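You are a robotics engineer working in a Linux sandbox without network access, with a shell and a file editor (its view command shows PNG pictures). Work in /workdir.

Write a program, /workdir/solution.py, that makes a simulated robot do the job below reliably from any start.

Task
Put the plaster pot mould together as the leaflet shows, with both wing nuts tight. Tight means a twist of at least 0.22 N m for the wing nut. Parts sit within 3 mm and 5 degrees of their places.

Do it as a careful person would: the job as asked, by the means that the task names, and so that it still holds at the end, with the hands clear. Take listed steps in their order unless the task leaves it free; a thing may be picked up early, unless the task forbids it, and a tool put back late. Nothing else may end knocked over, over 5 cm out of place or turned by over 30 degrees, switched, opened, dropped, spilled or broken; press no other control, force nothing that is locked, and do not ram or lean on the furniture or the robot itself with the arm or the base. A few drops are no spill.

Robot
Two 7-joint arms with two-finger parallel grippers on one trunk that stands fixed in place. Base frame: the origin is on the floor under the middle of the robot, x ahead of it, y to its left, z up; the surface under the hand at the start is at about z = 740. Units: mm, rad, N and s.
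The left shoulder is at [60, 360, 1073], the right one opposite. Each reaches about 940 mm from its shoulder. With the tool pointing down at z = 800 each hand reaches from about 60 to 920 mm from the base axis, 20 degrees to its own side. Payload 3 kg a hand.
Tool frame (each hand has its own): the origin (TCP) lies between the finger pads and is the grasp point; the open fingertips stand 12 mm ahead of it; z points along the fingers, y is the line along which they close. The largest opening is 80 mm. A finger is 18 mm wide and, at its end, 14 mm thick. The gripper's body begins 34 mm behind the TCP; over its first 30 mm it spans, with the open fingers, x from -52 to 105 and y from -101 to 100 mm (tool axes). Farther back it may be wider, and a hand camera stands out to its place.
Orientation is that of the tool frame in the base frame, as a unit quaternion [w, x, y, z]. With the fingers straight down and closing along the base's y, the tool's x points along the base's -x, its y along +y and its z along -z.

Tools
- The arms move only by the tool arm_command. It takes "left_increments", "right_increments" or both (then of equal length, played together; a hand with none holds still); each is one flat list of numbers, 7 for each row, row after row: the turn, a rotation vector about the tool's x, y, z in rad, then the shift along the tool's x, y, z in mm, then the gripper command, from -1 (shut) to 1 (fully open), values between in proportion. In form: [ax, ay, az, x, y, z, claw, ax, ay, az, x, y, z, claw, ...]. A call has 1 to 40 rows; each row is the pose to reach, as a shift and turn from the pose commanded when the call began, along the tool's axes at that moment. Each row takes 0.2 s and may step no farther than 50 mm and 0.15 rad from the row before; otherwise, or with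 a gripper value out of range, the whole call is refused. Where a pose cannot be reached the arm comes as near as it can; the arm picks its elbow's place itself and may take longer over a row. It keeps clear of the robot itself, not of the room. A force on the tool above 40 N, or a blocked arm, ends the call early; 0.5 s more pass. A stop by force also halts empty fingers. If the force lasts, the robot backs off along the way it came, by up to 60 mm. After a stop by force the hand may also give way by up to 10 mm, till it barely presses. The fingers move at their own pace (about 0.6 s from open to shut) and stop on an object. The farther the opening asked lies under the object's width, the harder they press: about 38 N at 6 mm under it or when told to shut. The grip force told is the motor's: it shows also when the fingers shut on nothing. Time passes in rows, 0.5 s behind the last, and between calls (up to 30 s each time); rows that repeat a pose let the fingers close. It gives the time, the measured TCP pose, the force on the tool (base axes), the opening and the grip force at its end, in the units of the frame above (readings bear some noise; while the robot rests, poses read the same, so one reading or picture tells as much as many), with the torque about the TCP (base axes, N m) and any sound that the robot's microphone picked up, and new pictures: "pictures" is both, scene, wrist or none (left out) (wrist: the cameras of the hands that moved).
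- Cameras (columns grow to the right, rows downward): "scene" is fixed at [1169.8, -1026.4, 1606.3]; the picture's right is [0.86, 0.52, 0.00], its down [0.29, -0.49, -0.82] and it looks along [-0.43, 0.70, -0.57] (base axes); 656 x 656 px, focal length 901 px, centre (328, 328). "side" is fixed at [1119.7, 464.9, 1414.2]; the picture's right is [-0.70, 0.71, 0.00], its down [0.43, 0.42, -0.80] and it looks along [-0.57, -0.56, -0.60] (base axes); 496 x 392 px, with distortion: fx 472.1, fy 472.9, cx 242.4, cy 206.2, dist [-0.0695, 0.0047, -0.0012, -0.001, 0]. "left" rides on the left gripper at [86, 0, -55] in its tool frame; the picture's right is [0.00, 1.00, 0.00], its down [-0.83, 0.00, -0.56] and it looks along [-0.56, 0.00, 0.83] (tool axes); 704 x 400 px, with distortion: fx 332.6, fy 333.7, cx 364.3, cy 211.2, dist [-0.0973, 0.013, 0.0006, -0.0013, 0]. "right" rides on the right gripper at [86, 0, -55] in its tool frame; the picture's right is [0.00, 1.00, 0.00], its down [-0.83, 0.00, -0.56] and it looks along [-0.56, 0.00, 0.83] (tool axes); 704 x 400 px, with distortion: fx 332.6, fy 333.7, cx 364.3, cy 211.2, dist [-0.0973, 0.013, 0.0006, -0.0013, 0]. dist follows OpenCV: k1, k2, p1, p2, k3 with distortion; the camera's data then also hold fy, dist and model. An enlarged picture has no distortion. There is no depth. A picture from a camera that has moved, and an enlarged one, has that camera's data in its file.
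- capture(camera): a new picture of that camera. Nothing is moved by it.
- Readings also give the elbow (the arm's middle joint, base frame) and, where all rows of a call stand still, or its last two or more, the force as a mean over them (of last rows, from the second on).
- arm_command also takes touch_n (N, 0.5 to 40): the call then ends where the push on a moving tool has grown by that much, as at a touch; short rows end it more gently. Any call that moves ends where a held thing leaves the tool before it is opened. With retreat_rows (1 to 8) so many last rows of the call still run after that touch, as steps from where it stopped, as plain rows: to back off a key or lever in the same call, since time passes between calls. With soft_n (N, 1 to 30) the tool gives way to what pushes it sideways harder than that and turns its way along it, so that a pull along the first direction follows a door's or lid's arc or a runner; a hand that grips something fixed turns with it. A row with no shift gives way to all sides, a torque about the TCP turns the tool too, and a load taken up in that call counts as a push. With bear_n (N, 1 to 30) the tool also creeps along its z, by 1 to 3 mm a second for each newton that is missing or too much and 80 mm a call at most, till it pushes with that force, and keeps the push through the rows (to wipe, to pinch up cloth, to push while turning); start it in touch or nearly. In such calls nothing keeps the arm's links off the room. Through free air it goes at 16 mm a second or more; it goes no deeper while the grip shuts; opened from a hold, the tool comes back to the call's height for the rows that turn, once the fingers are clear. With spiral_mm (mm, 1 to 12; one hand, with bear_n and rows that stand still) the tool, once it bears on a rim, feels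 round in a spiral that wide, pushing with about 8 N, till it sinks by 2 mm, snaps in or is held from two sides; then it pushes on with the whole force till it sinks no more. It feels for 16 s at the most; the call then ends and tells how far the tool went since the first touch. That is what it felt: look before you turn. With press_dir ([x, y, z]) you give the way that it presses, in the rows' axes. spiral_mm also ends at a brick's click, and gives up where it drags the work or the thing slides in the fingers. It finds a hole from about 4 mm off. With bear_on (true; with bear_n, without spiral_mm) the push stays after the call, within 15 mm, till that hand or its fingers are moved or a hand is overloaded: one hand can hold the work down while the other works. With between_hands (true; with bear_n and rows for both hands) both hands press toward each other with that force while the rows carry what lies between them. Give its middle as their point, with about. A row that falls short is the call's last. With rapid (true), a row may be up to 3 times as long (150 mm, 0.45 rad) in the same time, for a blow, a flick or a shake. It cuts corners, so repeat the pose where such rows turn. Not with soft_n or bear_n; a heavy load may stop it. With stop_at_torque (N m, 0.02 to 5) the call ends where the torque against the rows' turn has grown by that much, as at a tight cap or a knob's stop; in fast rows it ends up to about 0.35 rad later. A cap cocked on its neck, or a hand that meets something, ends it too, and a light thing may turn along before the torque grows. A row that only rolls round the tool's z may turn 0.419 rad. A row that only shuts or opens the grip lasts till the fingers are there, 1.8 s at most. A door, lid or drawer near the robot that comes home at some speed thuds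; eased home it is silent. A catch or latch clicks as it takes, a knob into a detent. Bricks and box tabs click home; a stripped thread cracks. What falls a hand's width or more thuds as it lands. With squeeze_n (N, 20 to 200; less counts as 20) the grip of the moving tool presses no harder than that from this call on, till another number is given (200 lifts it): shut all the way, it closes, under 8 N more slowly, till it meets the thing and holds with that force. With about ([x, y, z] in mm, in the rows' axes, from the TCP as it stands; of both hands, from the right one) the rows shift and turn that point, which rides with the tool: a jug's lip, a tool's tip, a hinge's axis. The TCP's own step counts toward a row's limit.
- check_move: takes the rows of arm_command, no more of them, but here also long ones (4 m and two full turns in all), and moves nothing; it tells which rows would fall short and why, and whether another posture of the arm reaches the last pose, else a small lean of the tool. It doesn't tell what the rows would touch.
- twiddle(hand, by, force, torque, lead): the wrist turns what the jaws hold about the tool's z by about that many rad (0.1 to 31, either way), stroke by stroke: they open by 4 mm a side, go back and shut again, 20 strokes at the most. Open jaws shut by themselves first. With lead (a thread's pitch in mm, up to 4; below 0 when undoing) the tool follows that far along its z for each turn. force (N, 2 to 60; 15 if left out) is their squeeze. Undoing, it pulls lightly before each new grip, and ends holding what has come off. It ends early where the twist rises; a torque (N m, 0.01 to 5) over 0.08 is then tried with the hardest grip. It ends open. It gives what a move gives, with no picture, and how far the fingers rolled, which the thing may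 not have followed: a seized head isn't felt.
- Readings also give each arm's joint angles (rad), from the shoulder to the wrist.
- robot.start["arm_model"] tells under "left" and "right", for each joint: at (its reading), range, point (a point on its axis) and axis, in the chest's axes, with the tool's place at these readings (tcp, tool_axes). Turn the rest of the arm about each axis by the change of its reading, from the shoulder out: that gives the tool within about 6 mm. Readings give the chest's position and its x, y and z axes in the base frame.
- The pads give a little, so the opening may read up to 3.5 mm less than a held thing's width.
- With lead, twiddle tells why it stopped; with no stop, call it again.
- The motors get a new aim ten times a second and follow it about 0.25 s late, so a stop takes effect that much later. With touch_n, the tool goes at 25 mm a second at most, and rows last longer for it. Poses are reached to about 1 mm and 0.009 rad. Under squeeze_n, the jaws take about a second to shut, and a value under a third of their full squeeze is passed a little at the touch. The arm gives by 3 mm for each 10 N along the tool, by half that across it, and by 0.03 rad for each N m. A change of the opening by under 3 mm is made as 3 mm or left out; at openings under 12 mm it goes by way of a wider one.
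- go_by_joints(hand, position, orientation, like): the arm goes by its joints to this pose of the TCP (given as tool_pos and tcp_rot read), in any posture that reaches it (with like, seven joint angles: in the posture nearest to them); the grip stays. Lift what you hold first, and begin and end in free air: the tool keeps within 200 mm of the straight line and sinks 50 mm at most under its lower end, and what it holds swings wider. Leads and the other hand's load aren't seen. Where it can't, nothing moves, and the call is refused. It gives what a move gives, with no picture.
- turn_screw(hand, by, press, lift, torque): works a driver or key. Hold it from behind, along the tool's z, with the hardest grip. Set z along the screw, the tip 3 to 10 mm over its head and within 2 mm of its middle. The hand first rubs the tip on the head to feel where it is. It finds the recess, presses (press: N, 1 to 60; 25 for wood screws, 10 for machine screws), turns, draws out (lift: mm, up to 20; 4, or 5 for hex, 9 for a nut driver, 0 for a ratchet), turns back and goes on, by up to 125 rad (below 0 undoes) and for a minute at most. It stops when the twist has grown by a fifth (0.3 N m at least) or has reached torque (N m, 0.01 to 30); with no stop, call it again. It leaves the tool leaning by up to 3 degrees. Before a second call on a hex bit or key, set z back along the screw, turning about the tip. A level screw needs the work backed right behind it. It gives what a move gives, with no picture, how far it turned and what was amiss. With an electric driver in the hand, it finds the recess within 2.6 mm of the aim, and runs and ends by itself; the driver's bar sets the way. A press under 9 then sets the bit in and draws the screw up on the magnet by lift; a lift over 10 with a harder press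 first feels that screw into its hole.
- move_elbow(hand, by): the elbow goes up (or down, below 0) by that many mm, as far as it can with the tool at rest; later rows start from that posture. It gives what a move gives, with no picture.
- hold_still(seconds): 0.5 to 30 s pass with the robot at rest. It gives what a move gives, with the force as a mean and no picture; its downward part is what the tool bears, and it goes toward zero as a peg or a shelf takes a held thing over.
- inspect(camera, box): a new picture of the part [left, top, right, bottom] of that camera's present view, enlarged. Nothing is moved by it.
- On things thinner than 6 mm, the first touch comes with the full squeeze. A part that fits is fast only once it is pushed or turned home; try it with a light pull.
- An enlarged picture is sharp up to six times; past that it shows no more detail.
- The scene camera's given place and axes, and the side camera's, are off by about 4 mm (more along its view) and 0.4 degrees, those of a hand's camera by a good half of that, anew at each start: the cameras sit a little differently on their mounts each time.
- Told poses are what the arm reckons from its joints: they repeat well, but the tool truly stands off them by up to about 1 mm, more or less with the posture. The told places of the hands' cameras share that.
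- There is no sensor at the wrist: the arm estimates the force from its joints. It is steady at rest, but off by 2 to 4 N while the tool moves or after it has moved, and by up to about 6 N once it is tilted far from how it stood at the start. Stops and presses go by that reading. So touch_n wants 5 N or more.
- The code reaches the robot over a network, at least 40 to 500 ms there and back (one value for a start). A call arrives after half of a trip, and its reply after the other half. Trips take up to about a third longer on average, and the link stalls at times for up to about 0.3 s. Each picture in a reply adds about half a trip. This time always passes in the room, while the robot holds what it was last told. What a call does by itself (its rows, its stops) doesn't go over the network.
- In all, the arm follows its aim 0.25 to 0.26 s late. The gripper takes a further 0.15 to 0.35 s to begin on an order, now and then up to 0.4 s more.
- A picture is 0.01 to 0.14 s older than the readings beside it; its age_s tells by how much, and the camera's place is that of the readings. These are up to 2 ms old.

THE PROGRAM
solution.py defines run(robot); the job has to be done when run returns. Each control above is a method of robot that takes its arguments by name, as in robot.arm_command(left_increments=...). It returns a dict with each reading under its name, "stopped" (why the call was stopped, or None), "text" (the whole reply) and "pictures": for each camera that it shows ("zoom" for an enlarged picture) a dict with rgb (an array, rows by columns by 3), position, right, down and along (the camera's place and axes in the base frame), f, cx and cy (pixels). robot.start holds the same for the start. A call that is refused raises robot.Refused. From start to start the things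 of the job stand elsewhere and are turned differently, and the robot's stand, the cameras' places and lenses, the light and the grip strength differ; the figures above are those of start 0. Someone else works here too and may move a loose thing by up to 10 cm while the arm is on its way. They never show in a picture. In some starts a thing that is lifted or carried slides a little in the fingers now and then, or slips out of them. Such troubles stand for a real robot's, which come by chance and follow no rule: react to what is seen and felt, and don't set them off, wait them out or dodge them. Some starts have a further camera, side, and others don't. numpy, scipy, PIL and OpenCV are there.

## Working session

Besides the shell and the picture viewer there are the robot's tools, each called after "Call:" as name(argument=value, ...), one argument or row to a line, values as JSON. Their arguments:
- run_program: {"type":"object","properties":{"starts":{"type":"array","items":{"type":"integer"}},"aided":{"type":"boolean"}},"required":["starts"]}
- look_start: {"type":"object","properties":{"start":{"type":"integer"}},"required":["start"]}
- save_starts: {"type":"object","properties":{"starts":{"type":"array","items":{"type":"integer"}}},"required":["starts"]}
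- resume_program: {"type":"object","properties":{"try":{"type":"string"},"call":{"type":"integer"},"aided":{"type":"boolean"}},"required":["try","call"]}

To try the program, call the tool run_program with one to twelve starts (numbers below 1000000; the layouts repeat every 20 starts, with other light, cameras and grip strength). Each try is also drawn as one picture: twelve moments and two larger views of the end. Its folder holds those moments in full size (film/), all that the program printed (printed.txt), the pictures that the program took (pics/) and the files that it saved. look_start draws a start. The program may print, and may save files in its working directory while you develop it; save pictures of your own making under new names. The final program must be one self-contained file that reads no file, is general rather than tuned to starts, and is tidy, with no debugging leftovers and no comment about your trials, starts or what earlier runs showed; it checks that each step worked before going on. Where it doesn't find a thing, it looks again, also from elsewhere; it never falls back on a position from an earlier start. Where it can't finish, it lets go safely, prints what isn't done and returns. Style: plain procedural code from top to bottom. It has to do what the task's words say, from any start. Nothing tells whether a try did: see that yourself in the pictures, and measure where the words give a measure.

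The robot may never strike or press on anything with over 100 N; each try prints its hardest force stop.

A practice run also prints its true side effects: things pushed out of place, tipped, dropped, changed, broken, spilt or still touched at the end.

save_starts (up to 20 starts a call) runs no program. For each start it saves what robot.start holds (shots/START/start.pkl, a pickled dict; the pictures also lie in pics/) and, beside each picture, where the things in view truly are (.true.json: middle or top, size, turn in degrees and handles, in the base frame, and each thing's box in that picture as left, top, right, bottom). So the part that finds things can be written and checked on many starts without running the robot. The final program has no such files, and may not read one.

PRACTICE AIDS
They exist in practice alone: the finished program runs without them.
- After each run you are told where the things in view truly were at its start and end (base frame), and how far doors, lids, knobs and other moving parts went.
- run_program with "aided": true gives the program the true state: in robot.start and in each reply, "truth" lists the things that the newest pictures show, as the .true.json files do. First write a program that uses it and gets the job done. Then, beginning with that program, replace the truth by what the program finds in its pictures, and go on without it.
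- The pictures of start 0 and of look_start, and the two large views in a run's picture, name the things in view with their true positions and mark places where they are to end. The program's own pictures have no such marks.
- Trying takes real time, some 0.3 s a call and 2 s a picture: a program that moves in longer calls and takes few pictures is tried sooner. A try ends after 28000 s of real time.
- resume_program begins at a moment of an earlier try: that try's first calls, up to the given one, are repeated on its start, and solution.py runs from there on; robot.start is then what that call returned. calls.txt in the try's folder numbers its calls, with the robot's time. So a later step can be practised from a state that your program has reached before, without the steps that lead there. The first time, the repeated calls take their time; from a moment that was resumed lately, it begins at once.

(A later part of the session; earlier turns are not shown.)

View /workdir/runs/003_start0/film.png

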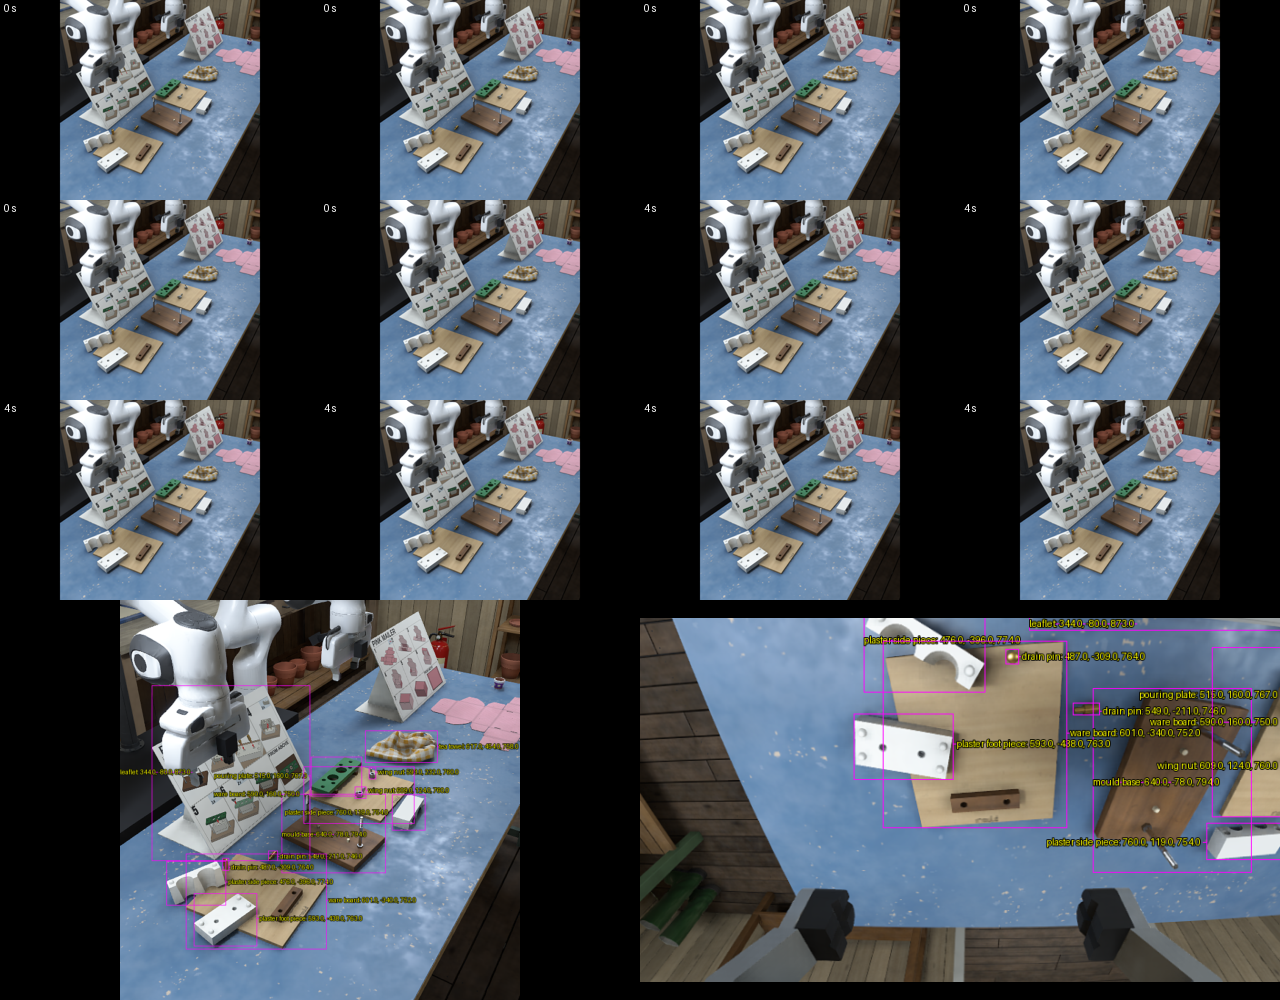

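```bash
cd /workdir; python3 -c "
from PIL import Image
im=Image.new('RGB',(400*5,400*3))
for i,s in enumerate(range(6,20)):
    a=Image.open(f'shots/{s}/pics/000_scene.png').resize((400,400),Image.LANCZOS)
    im.paste(a,((i%5)*400,(i//5)*400))
im.save('tmp/a.png')
"; python3 -c "
import cv2,scipy,numpy;print(cv2.__version__,scipy.__version__,numpy.__version__)"; pip list 2>/dev/null | head -40; which gcc g++ cc
```

```text
4.12.0 1.16.1 2.3.5which: no gcc in (/usr/local/sbin:/usr/local/bin:/usr/sbin:/usr/bin:/sbin:/bin)
which: no g++ in (/usr/local/sbin:/usr/local/bin:/usr/sbin:/usr/bin:/sbin:/bin)
which: no cc in (/usr/local/sbin:/usr/local/bin:/usr/sbin:/usr/bin:/sbin:/bin)
```

View /workdir/tmp/a.png

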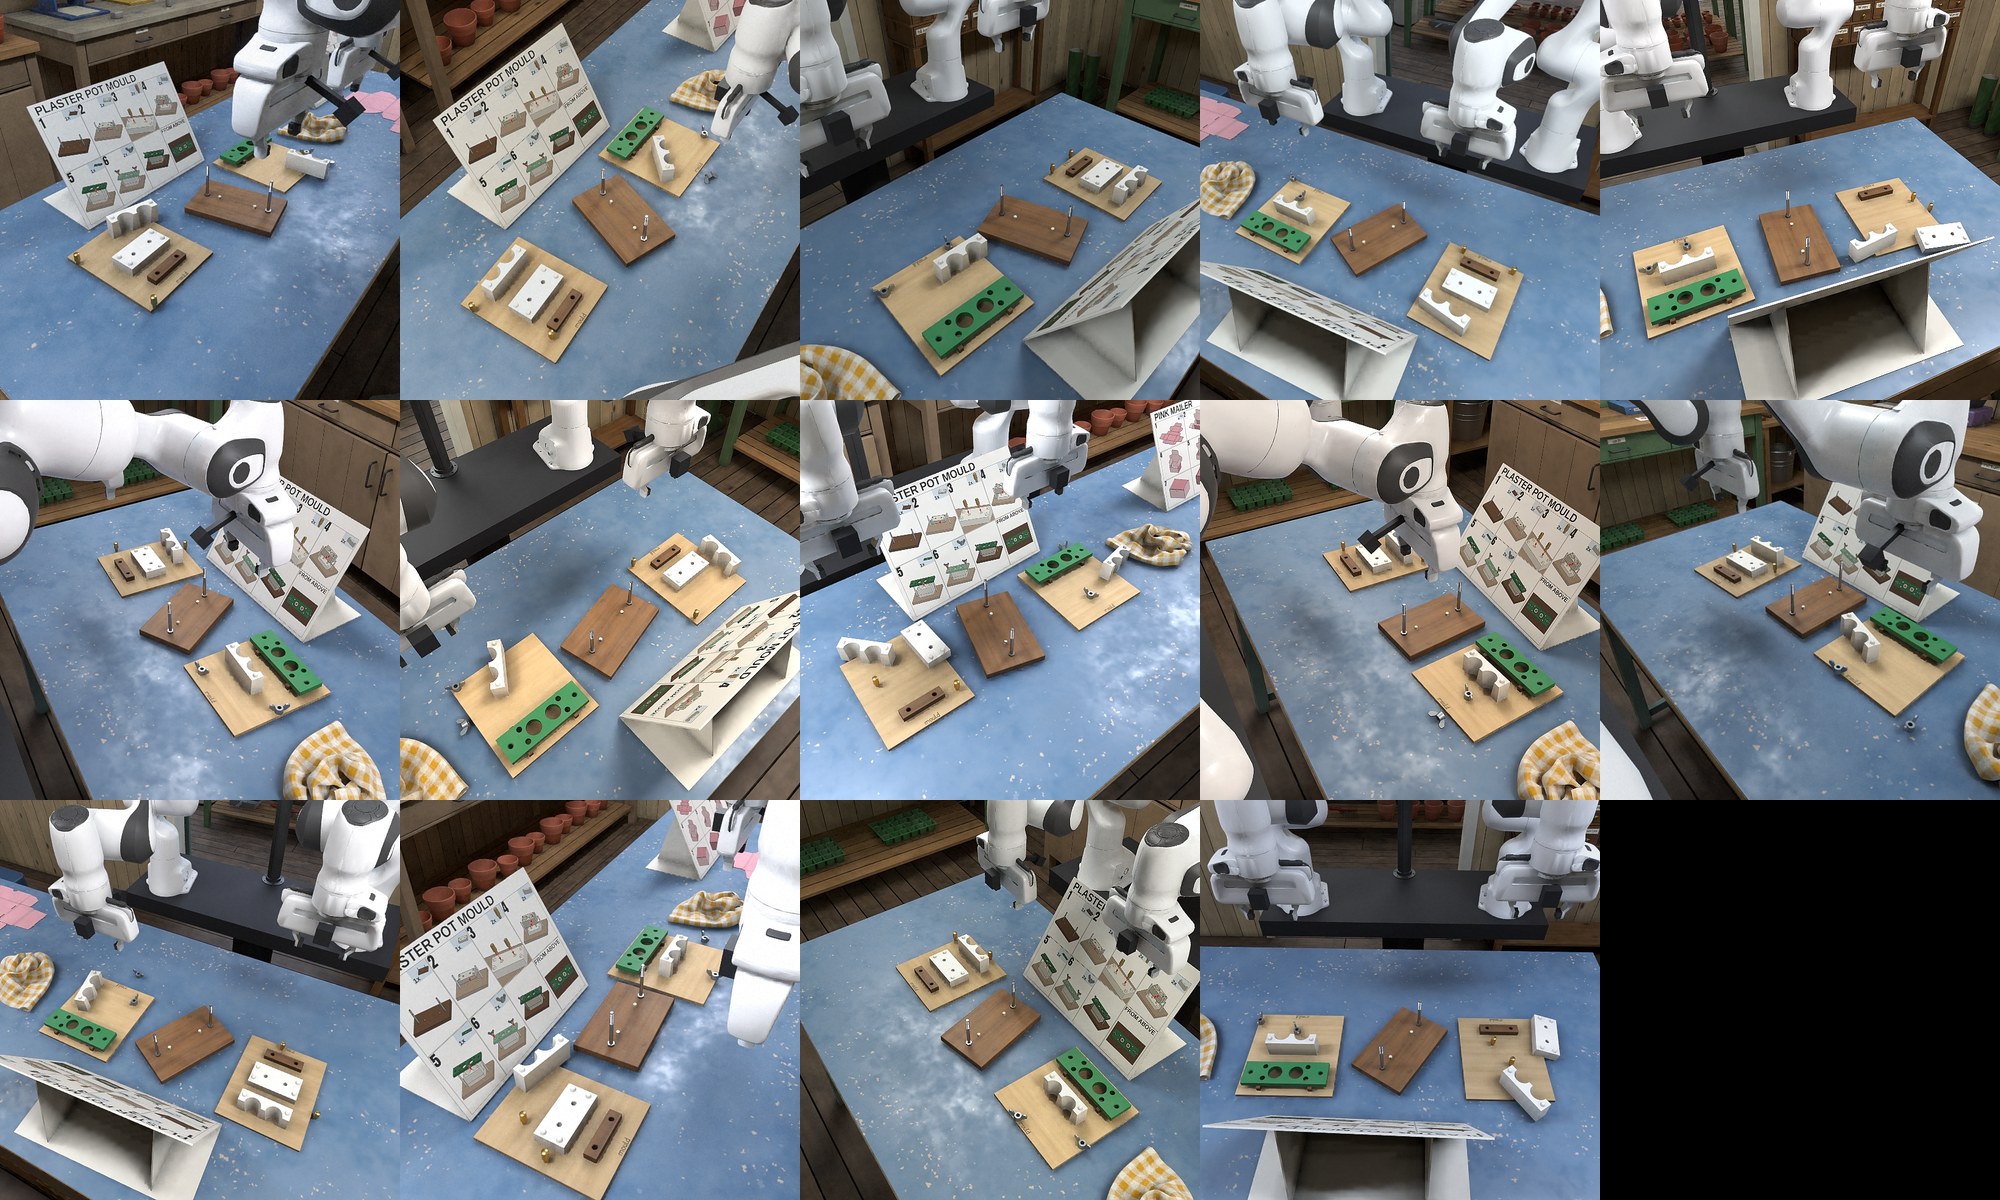

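```bash
cd /workdir; cat > devlib.py <<'EOF'
import numpy as np, json, pickle
from scipy.spatial.transform import Rotation as Rot
S={}
def init(robot):
    S['robot']=robot; S['r']=dict(robot.start); S['grip']={'left':1.0,'right':1.0}; S['n']=0
def note(r):
    S['r'].update({k:v for k,v in r.items()}); return r
def pose(h):
    q=S['r'][h+'_tcp_rot']; T=np.eye(4); T[:3,:3]=Rot.from_quat([q[1],q[2],q[3],q[0]]).as_matrix(); T[:3,3]=S['r'][h+'_tool_pos']; return T
def rz(a): return Rot.from_rotvec([0,0,a]).as_matrix()
def ry(a): return Rot.from_rotvec([0,a,0]).as_matrix()
def rx(a): return Rot.from_rotvec([a,0,0]).as_matrix()
DOWN=np.diag([-1.,1,-1])
def mk(p,R):
    T=np.eye(4);T[:3,:3]=R;T[:3,3]=p;return T
def move(h,T,grip=None,step=40,astep=0.14,hold=0,**kw):
    if grip is not None: S['grip'][h]=grip
    while True:
        D=np.linalg.inv(pose(h))@T
        rv=Rot.from_matrix(D[:3,:3]).as_rotvec(); d=D[:3,3]
        n=max(1,int(np.ceil(max(np.linalg.norm(d)/step,np.linalg.norm(rv)/astep))))
        rows=[]
        for i in list(range(1,min(n,40-hold)+1))+[min(n,40-hold)]*hold:
            rows+=[float(x) for x in [*(rv*i/n),*(d*i/n),S['grip'][h]]]
        r=note(S['robot'].arm_command(**{h+'_increments':rows},**kw))
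        if r['stopped']: print('STOP',r['stopped'])
        if n<=40-hold or r['stopped']: return r
CAM=np.array([86,0,-55.]); ALONG=np.array([-0.564,0,0.826])
def lookpose(p,dist,yaw,pitch):
    R=rz(yaw)@DOWN@ry(pitch)
    return mk(np.array(p)-R@(CAM+ALONG*dist),R)
def proj(pic,P):
    P=np.atleast_2d(P)-pic['position']; x=P@pic['right']/(P@pic['along']); y=P@pic['down']/(P@pic['along'])
    if 'dist' in pic:
        k1,k2,p1,p2,k3=pic['dist']; r2=x*x+y*y; g=1+k1*r2+k2*r2*r2
        x,y=x*g+2*p1*x*y+p2*(r2+2*x*x),y*g+p1*(r2+2*y*y)+2*p2*x*y
    return np.stack([pic['cx']+pic['f']*x,pic['cy']+pic.get('fy',pic['f'])*y],1)
def campic(h):
    T=pose(h); p=dict(S['robot'].start['pictures'][h]) if h in S['robot'].start['pictures'] else dict(f=332.6,cx=364.3,cy=211.2)
    p['position']=T[:3,:3]@CAM+T[:3,3]; p['right']=T[:3,1]; p['along']=T[:3,:3]@ALONG; p['down']=np.cross(p['along'],p['right']); return p
def zoom(h,P,half,name=None):
    pic=campic(h) if h in('left','right') else S['robot'].start['pictures'][h]
    u=proj(pic,P)[0]; d=(np.array(P)-pic['position'])@pic['along']; w=half*pic['f']/d
    W,H=(704,400) if h in('left','right') else pic['rgb'].shape[1::-1]
    box=[max(0,u[0]-w),max(0,u[1]-w*H/W),min(W,u[0]+w),min(H,u[1]+w*H/W)]
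    r=S['robot'].inspect(camera=h,box=[float(b) for b in box])
    if name: pickle.dump(dict(r['pictures']['zoom'],tool={k:pose(k) for k in('left','right')},truth=r.get('truth')),open(name+'.pkl','wb'))
    return r['pictures']['zoom']
def truth(name): return [t for t in S['r']['truth'] if t['name']==name]
EOF
cat > solution.py <<'EOF'
import sys; sys.path.insert(0,'/workdir')
from devlib import *
def run(robot):
    init(robot)
    T0=list(robot.start['truth'])
    def get(n): return [t for t in T0 if t['name']==n]
    jobs=[('base',get('mould base')[0],'left',300,190),('foot',get('plaster foot piece')[0],'left',200,90),('side',get('plaster side piece')[0],'left',200,90),('pin',get('drain pin')[1],'left',170,35),
      ('plate',get('pouring plate')[0],'right',230,125),('nut',get('wing nut')[0],'right',170,35)]
    for name,t,h,d,half in jobs:
        c=np.array(t['centre']); print(name,t)
        for i,(yaw,pitch) in enumerate([(0,-0.6),(0.0,0.0),(-0.9 if h=='left' else 0.9,0.15)]):
            T=lookpose(c,d,yaw,pitch); print(T[:3,3].round())
            T[2,3]=max(T[2,3],830)
            cur=pose(h); cur[2,3]=max(cur[2,3],950); move(h,cur)
            up=T.copy(); up[2,3]=max(T[2,3],950); move(h,up); move(h,T,hold=2)
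            zoom(h,c,half,f'{name}{i}')
        if name=='pin': move('left',mk([500,400,1050],DOWN))
EOF
```

```text
(no output)
```

Call:
run_program(
  starts=[5],
  aided=true,
)

```text
start 5: the program ran to its end; ended at 89 s after 73 calls; force stops 0; side effects: none; picture: runs/004_start5/film.png
truly, at the start (base frame, mm): mould base middle [650.0, 60.0, 794.0], turned -37.0 degrees; plaster foot piece middle [655.0, 300.0, 763.0], turned -90.0 degrees; drain pin middle [541.0, 337.0, 764.0], turned -172.0 degrees; plaster side piece middle [757.0, 290.0, 775.0], turned -100.0 degrees; drain pin middle [608.0, 390.0, 764.0], turned 58.0 degrees; plaster side piece middle [552.0, -301.0, 775.0], turned -117.0 degrees; pouring plate middle [734.0, -203.0, 767.0], turned -91.0 degrees; wing nut middle [653.0, -188.0, 760.0], turned -105.0 degrees; wing nut middle [708.0, -345.0, 751.0], turned 145.0 degrees; ware board middle [660.0, 300.0, 752.0], turned -90.0 degrees; ware board middle [659.0, -201.0, 750.0], turned -91.0 degrees
truly, at the end (base frame, mm): mould base middle [650.0, 60.0, 794.0], turned -37.0 degrees; plaster foot piece middle [655.0, 300.0, 763.0], turned -90.0 degrees; drain pin middle [541.0, 337.0, 764.0], turned -172.0 degrees; plaster side piece middle [757.0, 290.0, 775.0], turned -100.0 degrees; drain pin middle [608.0, 390.0, 764.0], turned 58.0 degrees; plaster side piece middle [552.0, -301.0, 775.0], turned -117.0 degrees; pouring plate middle [734.0, -203.0, 767.0], turned -91.0 degrees; wing nut middle [653.0, -188.0, 760.0], turned -105.0 degrees; wing nut middle [708.0, -345.0, 751.0], turned 145.0 degrees; ware board middle [659.0, -201.0, 750.0], turned -91.0 degrees; leaflet middle [928.0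, 2.0, 873.0], turned -88.0 degrees; tea towel middle [633.0, -504.0, 758.0], its own corners [[626.0, -491.0, 741.0], [580.0, -596.0, 745.0], [589.0, -589.0, 754.0], [741.0, -428.0, 741.0]], 30% lying open; ware board middle [660.0, 300.0, 752.0], turned -90.0 degrees
base {'name': 'mould base', 'centre': [650.0, 60.0, 794.0], 'size': [220.0, 140.0, 108.0], 'yaw': -37.0, 'tilt': 0, 'foot_top_z': [740.0, 848.0]}
[472.  60. 906.]
[567.  60. 987.]
[617. 102. 997.]
foot {'name': 'plaster foot piece', 'centre': [655.0, 300.0, 763.0], 'size': [116.0, 58.0, 28.0], 'yaw': -90.0, 'tilt': 0, 'foot_top_z': [749.0, 777.0]}
[571. 300. 839.]
[628. 300. 873.]
[649. 308. 876.]
side {'name': 'plaster side piece', 'centre': [757.0, 290.0, 775.0], 'size': [116.0, 29.0, 52.0], 'yaw': -100.0, 'tilt': 0, 'foot_top_z': [749.0, 801.0]}
[673. 290. 851.]
[730. 290. 885.]
[751. 298. 888.]
pin {'name': 'drain pin', 'centre': [608.0, 390.0, 764.0], 'size': [12.0, 12.0, 30.0], 'yaw': 58.0, 'tilt': 0, 'foot_top_z': [749.0, 779.0]}
[552. 390. 829.]
[598. 390. 849.]
[610. 388. 850.]
plate {'name': 'pouring plate', 'centre': [734.0, -203.0, 767.0], 'size': [192.0, 58.0, 12.0], 'yaw': -91.0, 'tilt': 0, 'foot_top_z': [761.0, 773.0]}
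[ 622. -203.  854.]
[ 690. -203.  902.]
[ 720. -221.  907.]
nut {'name': 'wing nut', 'centre': [653.0, -188.0, 760.0], 'size': [43.0, 19.0, 22.0], 'yaw': -105.0, 'tilt': 0, 'foot_top_z': [749.0, 771.0]}
[ 597. -188.  825.]
[ 643. -188.  845.]
[ 655. -186.  846.]
```

```bash
cd /workdir; ls runs/004_start5 | head -30; cat > montage.py <<'EOF'
import sys,pickle
from PIL import Image
def montage(ims,cols,out,scale=1.0):
    ims=[Image.fromarray(i) if not isinstance(i,Image.Image) else i for i in ims]
    ims=[i.resize((int(i.width*scale),int(i.height*scale)),Image.LANCZOS) if scale!=1 else i for i in ims]
    w=max(i.width for i in ims);h=max(i.height for i in ims)
    im=Image.new('RGB',(w*cols,h*((len(ims)+cols-1)//cols)))
    for k,i in enumerate(ims): im.paste(i,((k%cols)*w,(k//cols)*h))
    im.save(out)
if __name__=='__main__':
    out,cols,scale=sys.argv[1],int(sys.argv[2]),float(sys.argv[3])
    montage([pickle.load(open(f,'rb'))['rgb'] if f.endswith('pkl') else Image.open(f).convert('RGB') for f in sys.argv[4:]],cols,out,scale)
EOF
D=runs/004_start5; python3 montage.py tmp/a.png 3 0.95 $(find $D -name 'base?.pkl'|sort) $(find $D -name 'foot?.pkl'|sort) $(find $D -name 'side?.pkl'|sort); python3 montage.py tmp/b.png 3 0.95 $(find $D -name 'pin?.pkl'|sort) $(find $D -name 'plate?.pkl'|sort) $(find $D -name 'nut?.pkl'|sort)
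```

```text
base0.pkl
base1.pkl
base2.pkl
calls.txt
film
film.png
foot0.pkl
foot1.pkl
foot2.pkl
nut0.pkl
nut1.pkl
nut2.pkl
pics
pin0.pkl
pin1.pkl
pin2.pkl
plate0.pkl
plate1.pkl
plate2.pkl
printed.txt
side0.pkl
side1.pkl
side2.pkl
solution.py
```

View /workdir/tmp/a.png

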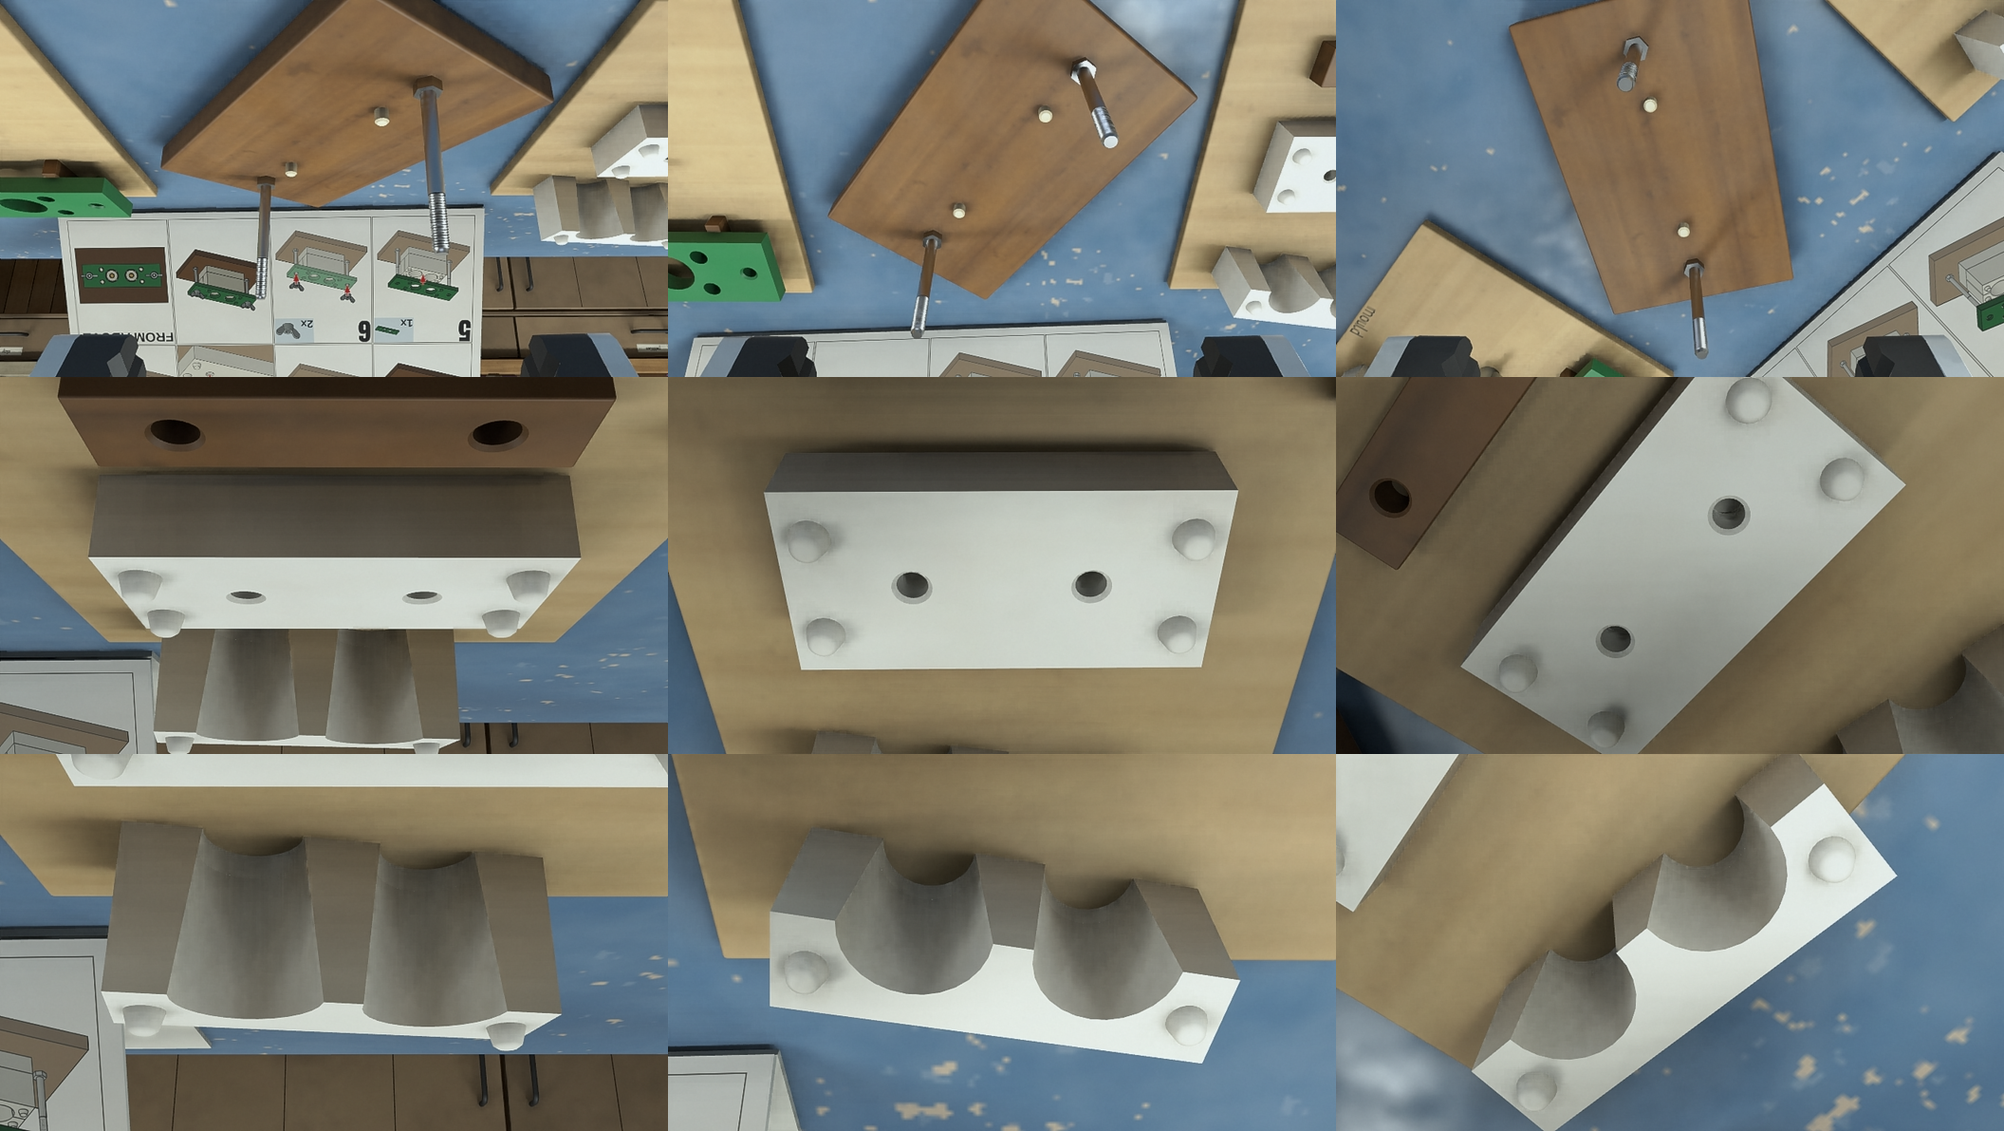

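View /workdir/tmp/b.png

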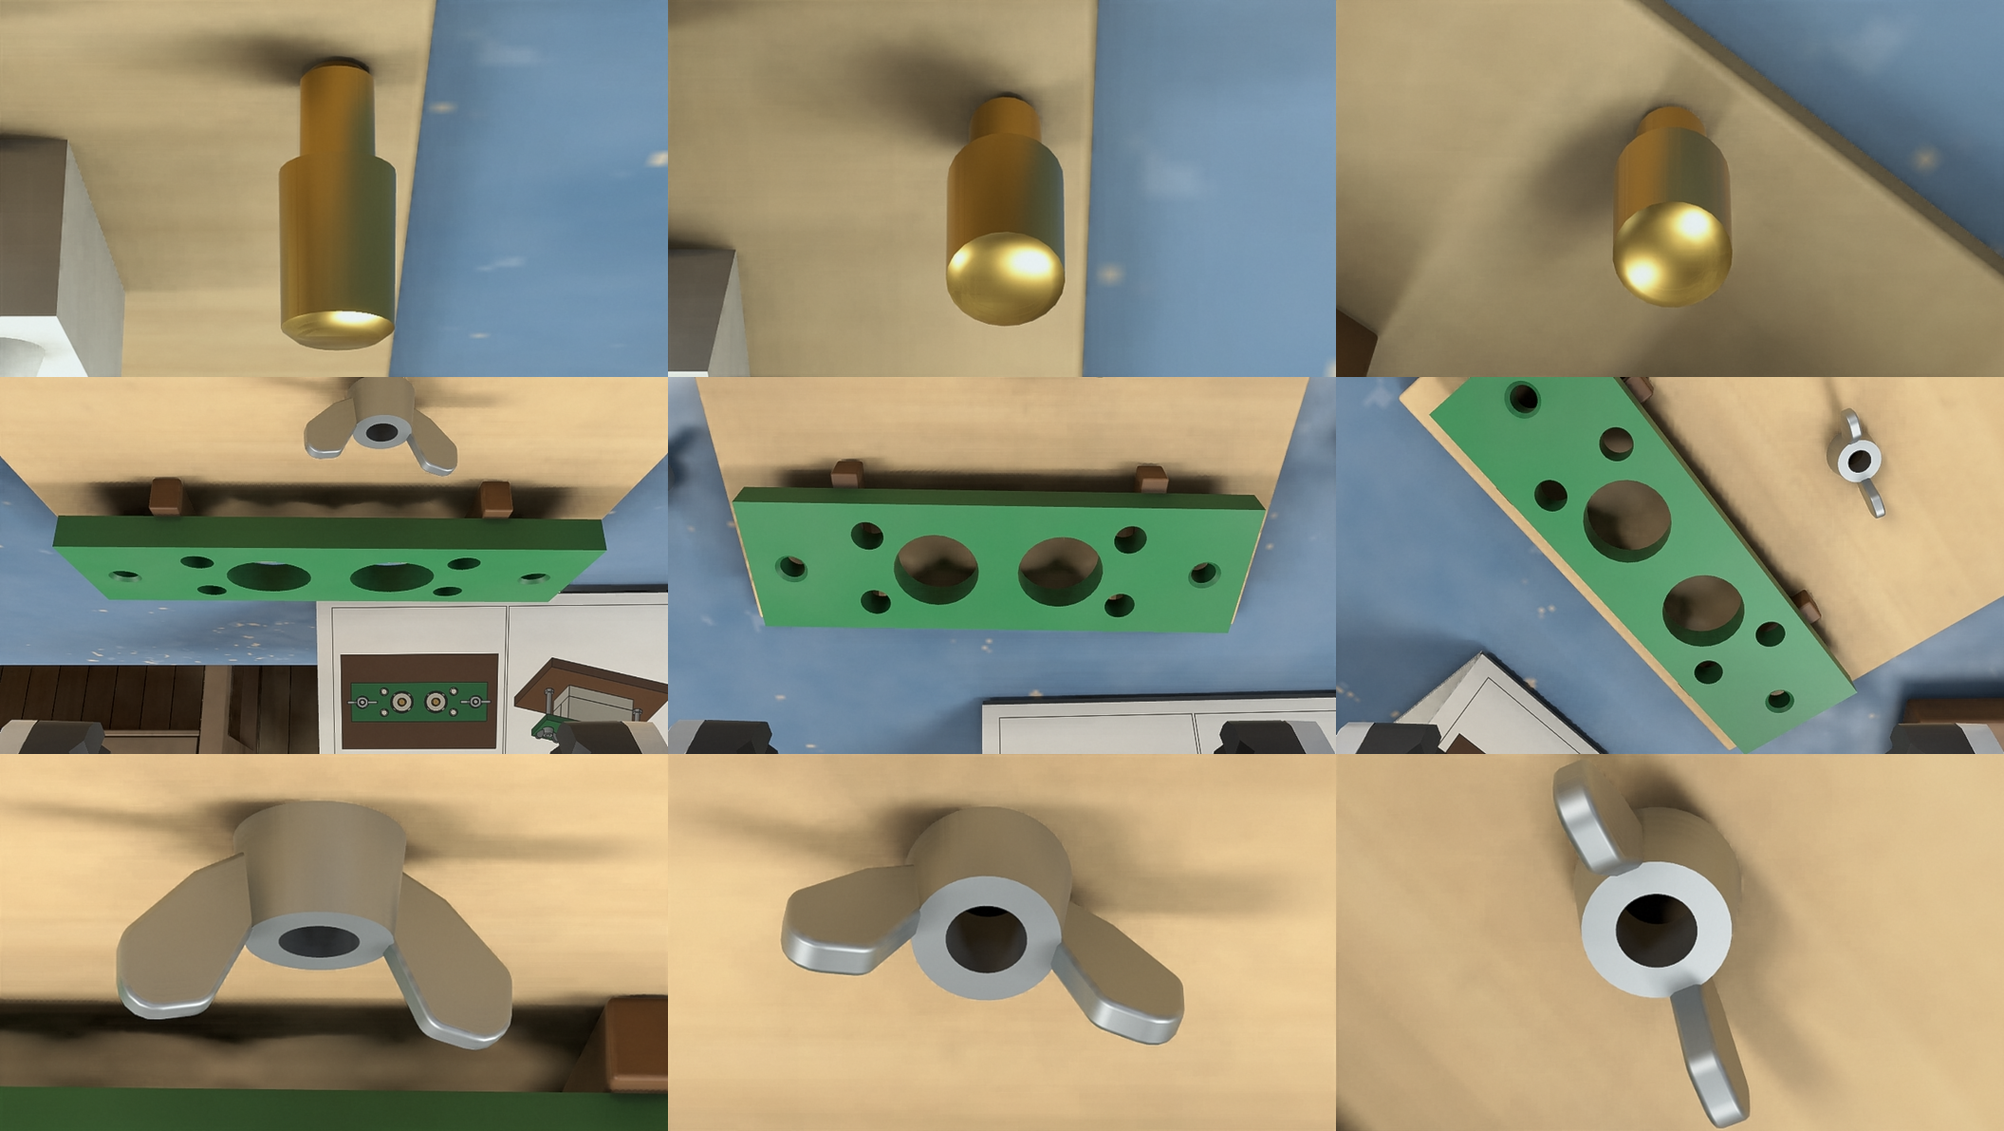

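```bash
cd /workdir; cat > solution.py <<'EOF'
import sys,time; sys.path.insert(0,'/workdir')
from devlib import *
def run(robot):
    init(robot)
    t0=time.time()
    move('left',mk([500,300,1000],DOWN),grip=0)
    # right camera looks along +y
    c=np.array([500,300,1050.])
    R=rz(np.pi/2)@DOWN@ry(-0.97)
    T=mk(c-R@(CAM+ALONG*620),R); print(T.round(2))
    move('right',mk([480,-280,1050],rz(1.2)@DOWN)); r=move('right',T,hold=2); print(pose('right').round(2), r['right_joint angles'])
    print(time.time()-t0)
    for i,a in enumerate([0,np.pi/2,-np.pi/2]):
        if i==2: move('left',mk([500,300,1000],DOWN))
        r=move('left',mk([500,300,1000],rz(a)@DOWN),hold=2); print(r['left_joint angles'])
        zoom('right',c,190,f'g{i}')
        zoom('right',c-[0,0,35],70,f'f{i}')
        zoom('right',c+[0,0,100],400,f'a{i}')
        print(time.time()-t0)
    # from below
    r=move('left',mk([500,150,1050],rx(-np.pi/2)@DOWN),hold=2,grip=1);print(pose('left').round(2))
    zoom('right',[500,180,1050],200,'g3')
    zoom('right',[500,150,1050],70,'f3')
    for g in (1,0,-0.6,-1):
        r=move('right',pose('right'),grip=g,hold=5,pictures='wrist'); print(r['right_finger_gap'])
EOF
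```

```text
(no output)
```

Call:
run_program(
  starts=[19],
)

```text
start 19: the program ran to its end; ended at 36 s after 23 calls; force stops 0; side effects: none; picture: runs/005_start19/film.png
truly, at the start (base frame, mm): mould base middle [693.0, 3.0, 794.0], turned 147.0 degrees; plaster foot piece middle [656.0, 363.0, 761.0], turned 170.0 degrees; drain pin middle [678.0, 229.0, 764.0], turned -49.0 degrees; plaster side piece middle [825.0, 274.0, 775.0], turned -146.0 degrees; drain pin middle [738.0, 264.0, 764.0], turned -78.0 degrees; plaster side piece middle [705.0, -260.0, 775.0], turned -90.0 degrees; pouring plate middle [785.0, -260.0, 767.0], turned -90.0 degrees; wing nut middle [618.0, -364.0, 760.0], turned 3.0 degrees; wing nut middle [649.0, -263.0, 760.0], turned 26.0 degrees; ware board middle [710.0, -260.0, 750.0], turned -90.0 degrees; ware board middle [710.0, 250.0, 752.0], turned -90.0 degrees; tea towel middle [683.0, -554.0, 758.0], its own corners [[676.0, -541.0, 741.0], [630.0, -646.0, 745.0], [639.0, -639.0, 754.0], [791.0, -478.0, 741.0]], 30% lying open
truly, at the end (base frame, mm): mould base middle [693.0, 3.0, 794.0], turned 147.0 degrees; plaster foot piece middle [656.0, 363.0, 761.0], turned 170.0 degrees; drain pin middle [678.0, 229.0, 764.0], turned -49.0 degrees; plaster side piece middle [825.0, 274.0, 775.0], turned -146.0 degrees; drain pin middle [738.0, 264.0, 764.0], turned -78.0 degrees; plaster side piece middle [705.0, -260.0, 775.0], turned -90.0 degrees; pouring plate middle [785.0, -260.0, 767.0], turned -90.0 degrees; wing nut middle [618.0, -364.0, 760.0], turned 3.0 degrees; wing nut middle [649.0, -263.0, 760.0], turned 26.0 degrees; ware board middle [710.0, 250.0, 752.0],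 turned -90.0 degrees; ware board middle [710.0, -260.0, 750.0], turned -90.0 degrees
[[-0.0000e+00 -1.0000e+00  0.0000e+00  5.0000e+02]
 [-5.7000e-01  0.0000e+00  8.2000e-01 -2.2613e+02]
 [-8.2000e-01  0.0000e+00 -5.7000e-01  1.0909e+03]
 [ 0.0000e+00  0.0000e+00  0.0000e+00  1.0000e+00]]
[[-0.0000e+00 -1.0000e+00  0.0000e+00  5.0020e+02]
 [-5.7000e-01  0.0000e+00  8.2000e-01 -2.2660e+02]
 [-8.2000e-01  0.0000e+00 -5.7000e-01  1.0907e+03]
 [ 0.0000e+00  0.0000e+00  0.0000e+00  1.0000e+00]] [0.508, -0.286, -0.501, 2.445, 0.944, 1.147, -2.046]
4.527822017669678
[0.093, -0.215, 0.044, 2.508, 0.012, 0.848, 0.127]
8.445695877075195
[-0.072, -0.216, 0.204, 2.505, 0.056, 0.852, 1.662]
12.909440994262695
[0.243, -0.213, -0.106, 2.505, -0.031, 0.852, -1.405]
18.79383111000061
[[-1.0000e+00 -0.0000e+00 -0.0000e+00  4.9920e+02]
 [ 0.0000e+00 -1.0000e-02 -1.0000e+00  1.5070e+02]
 [ 0.0000e+00 -1.0000e+00  1.0000e-02  1.0497e+03]
 [ 0.0000e+00  0.0000e+00  0.0000e+00  1.0000e+00]]
80.0
40.0
16.0
0.0
```

```bash
cd /workdir; cat > gridview.py <<'EOF'
import pickle,numpy as np,cv2
from devlib import proj
from montage import montage
def rect(f,ax,rng,ppm,off=0,step=10,T=None,lab=2):
    """resample picture onto a plane of frame T; ax=(i,j) the plane's axes"""
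    p=pickle.load(open(f,'rb')) if isinstance(f,str) else f
    if T is None: T=p['tool']['left']
    a=np.arange(rng[0],rng[1],1/ppm); b=np.arange(rng[2],rng[3],1/ppm)
    A,B=np.meshgrid(a,b); P=np.full(A.shape+(3,),float(off)); P[...,ax[0]]=A; P[...,ax[1]]=B
    u=proj(p,P.reshape(-1,3)@T[:3,:3].T+T[:3,3]).reshape(A.shape+(2,)).astype(np.float32)-0.5
    im=cv2.remap(p['rgb'],u[...,0],u[...,1],cv2.INTER_LINEAR); g=im.copy()
    for v in range(int(np.ceil(rng[0]/step))*step,int(rng[1]),step):
        x=int(round((v-rng[0])*ppm)); cv2.line(g,(x,0),(x,g.shape[0]),(255,0,0) if v%(5*step)==0 else (255,255,0),1)
    for v in range(int(np.ceil(rng[2]/step))*step,int(rng[3]),step):
        y=int(round((v-rng[2])*ppm)); cv2.line(g,(0,y),(g.shape[1],y),(255,0,0) if v%(5*step)==0 else (255,255,0),1)
    im=cv2.addWeighted(im,.7,g,.3,0)
    for v in range(int(np.ceil(rng[0]/step/lab))*step*lab,int(rng[1]),step*lab): cv2.putText(im,str(v),(int((v-rng[0])*ppm)-8,10),0,.38,(255,0,255),1)
    for v in range(int(np.ceil(rng[2]/step/lab))*step*lab,int(rng[3]),step*lab): cv2.putText(im,str(v),(0,int((v-rng[2])*ppm)+4),0,.38,(255,0,255),1)
    return im
EOF
python3 -c "
from gridview import *
D='runs/005_start19/'
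montage([rect(D+'g0.pkl',(0,2),(-110,130,-150,30),2.7),rect(D+'g1.pkl',(1,2),(-120,120,-150,30),2.7),rect(D+'g3.pkl',(1,0),(-120,120,-65,115),2.7,off=-45),
rect(D+'f0.pkl',(0,2),(-40,40,-45,15),8,off=-30,step=5),rect(D+'f1.pkl',(1,2),(-20,60,-45,15),8,step=5),rect(D+'a0.pkl',(0,2),(-160,320,-330,30),1.35,step=20)],3,'tmp/a.png')
"
```

```text
(no output)
```

View /workdir/tmp/a.png

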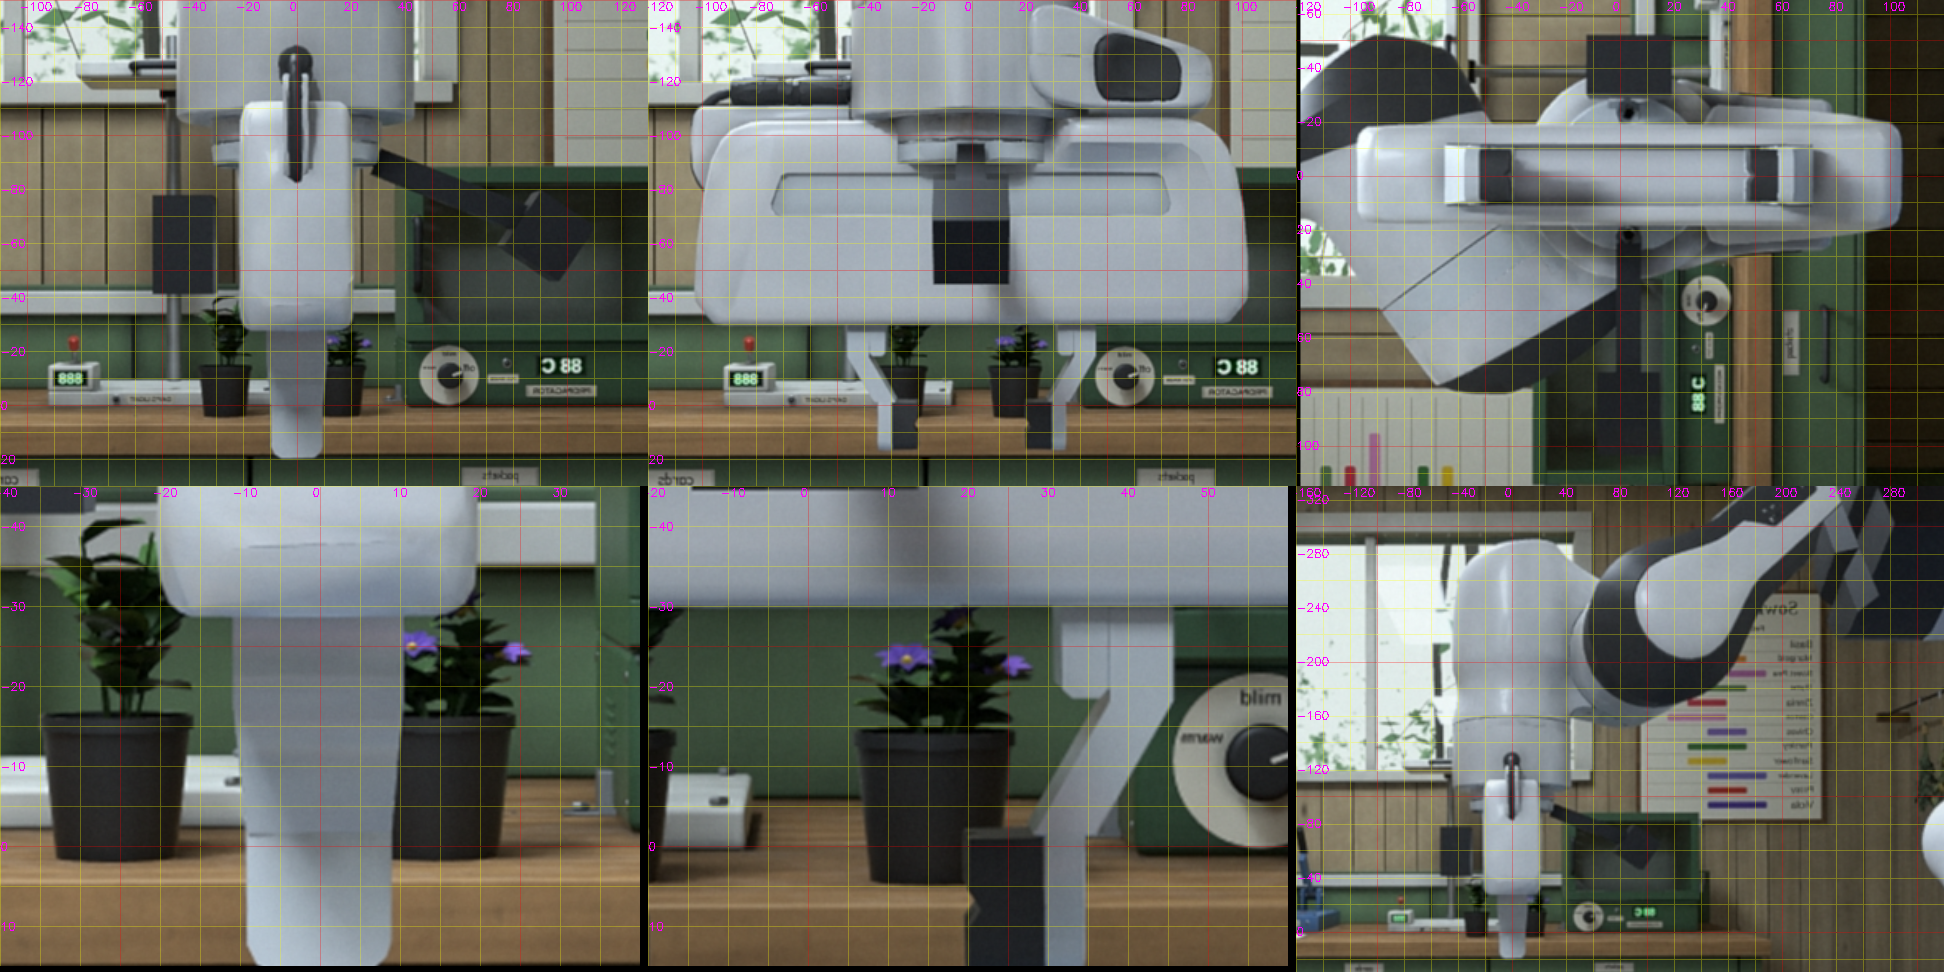

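```bash
cd /workdir
python3 -c "
from gridview import *
from devlib import *
D='runs/004_start5/'
def T(c,y): return mk(c,rz(np.radians(y)))
montage([rect(D+'base2.pkl',(0,1),(-120,120,-75,75),2.7,T=T([650,60,758],-37)),
rect(D+'foot1.pkl',(0,1),(-65,65,-40,40),5,T=T([655,300,771],-90),step=5),
rect(D+'side1.pkl',(0,1),(-65,65,-40,40),5,T=T([757,290,795],-100),step=5),
rect(D+'plate1.pkl',(0,1),(-100,100,-60,60),3.25,T=T([734,-203,773],-91),step=5),
rect(D+'pin0.pkl',(1,2),(-16,16,-2,32),12,T=T([608,390,749],0),step=2,lab=1),
rect(D+'nut0.pkl',(0,2),(-26,26,-6,28),12,T=T([653,-188,749],-105),step=2,lab=1)],3,'tmp/a.png')
"
```

```text
(no output)
```

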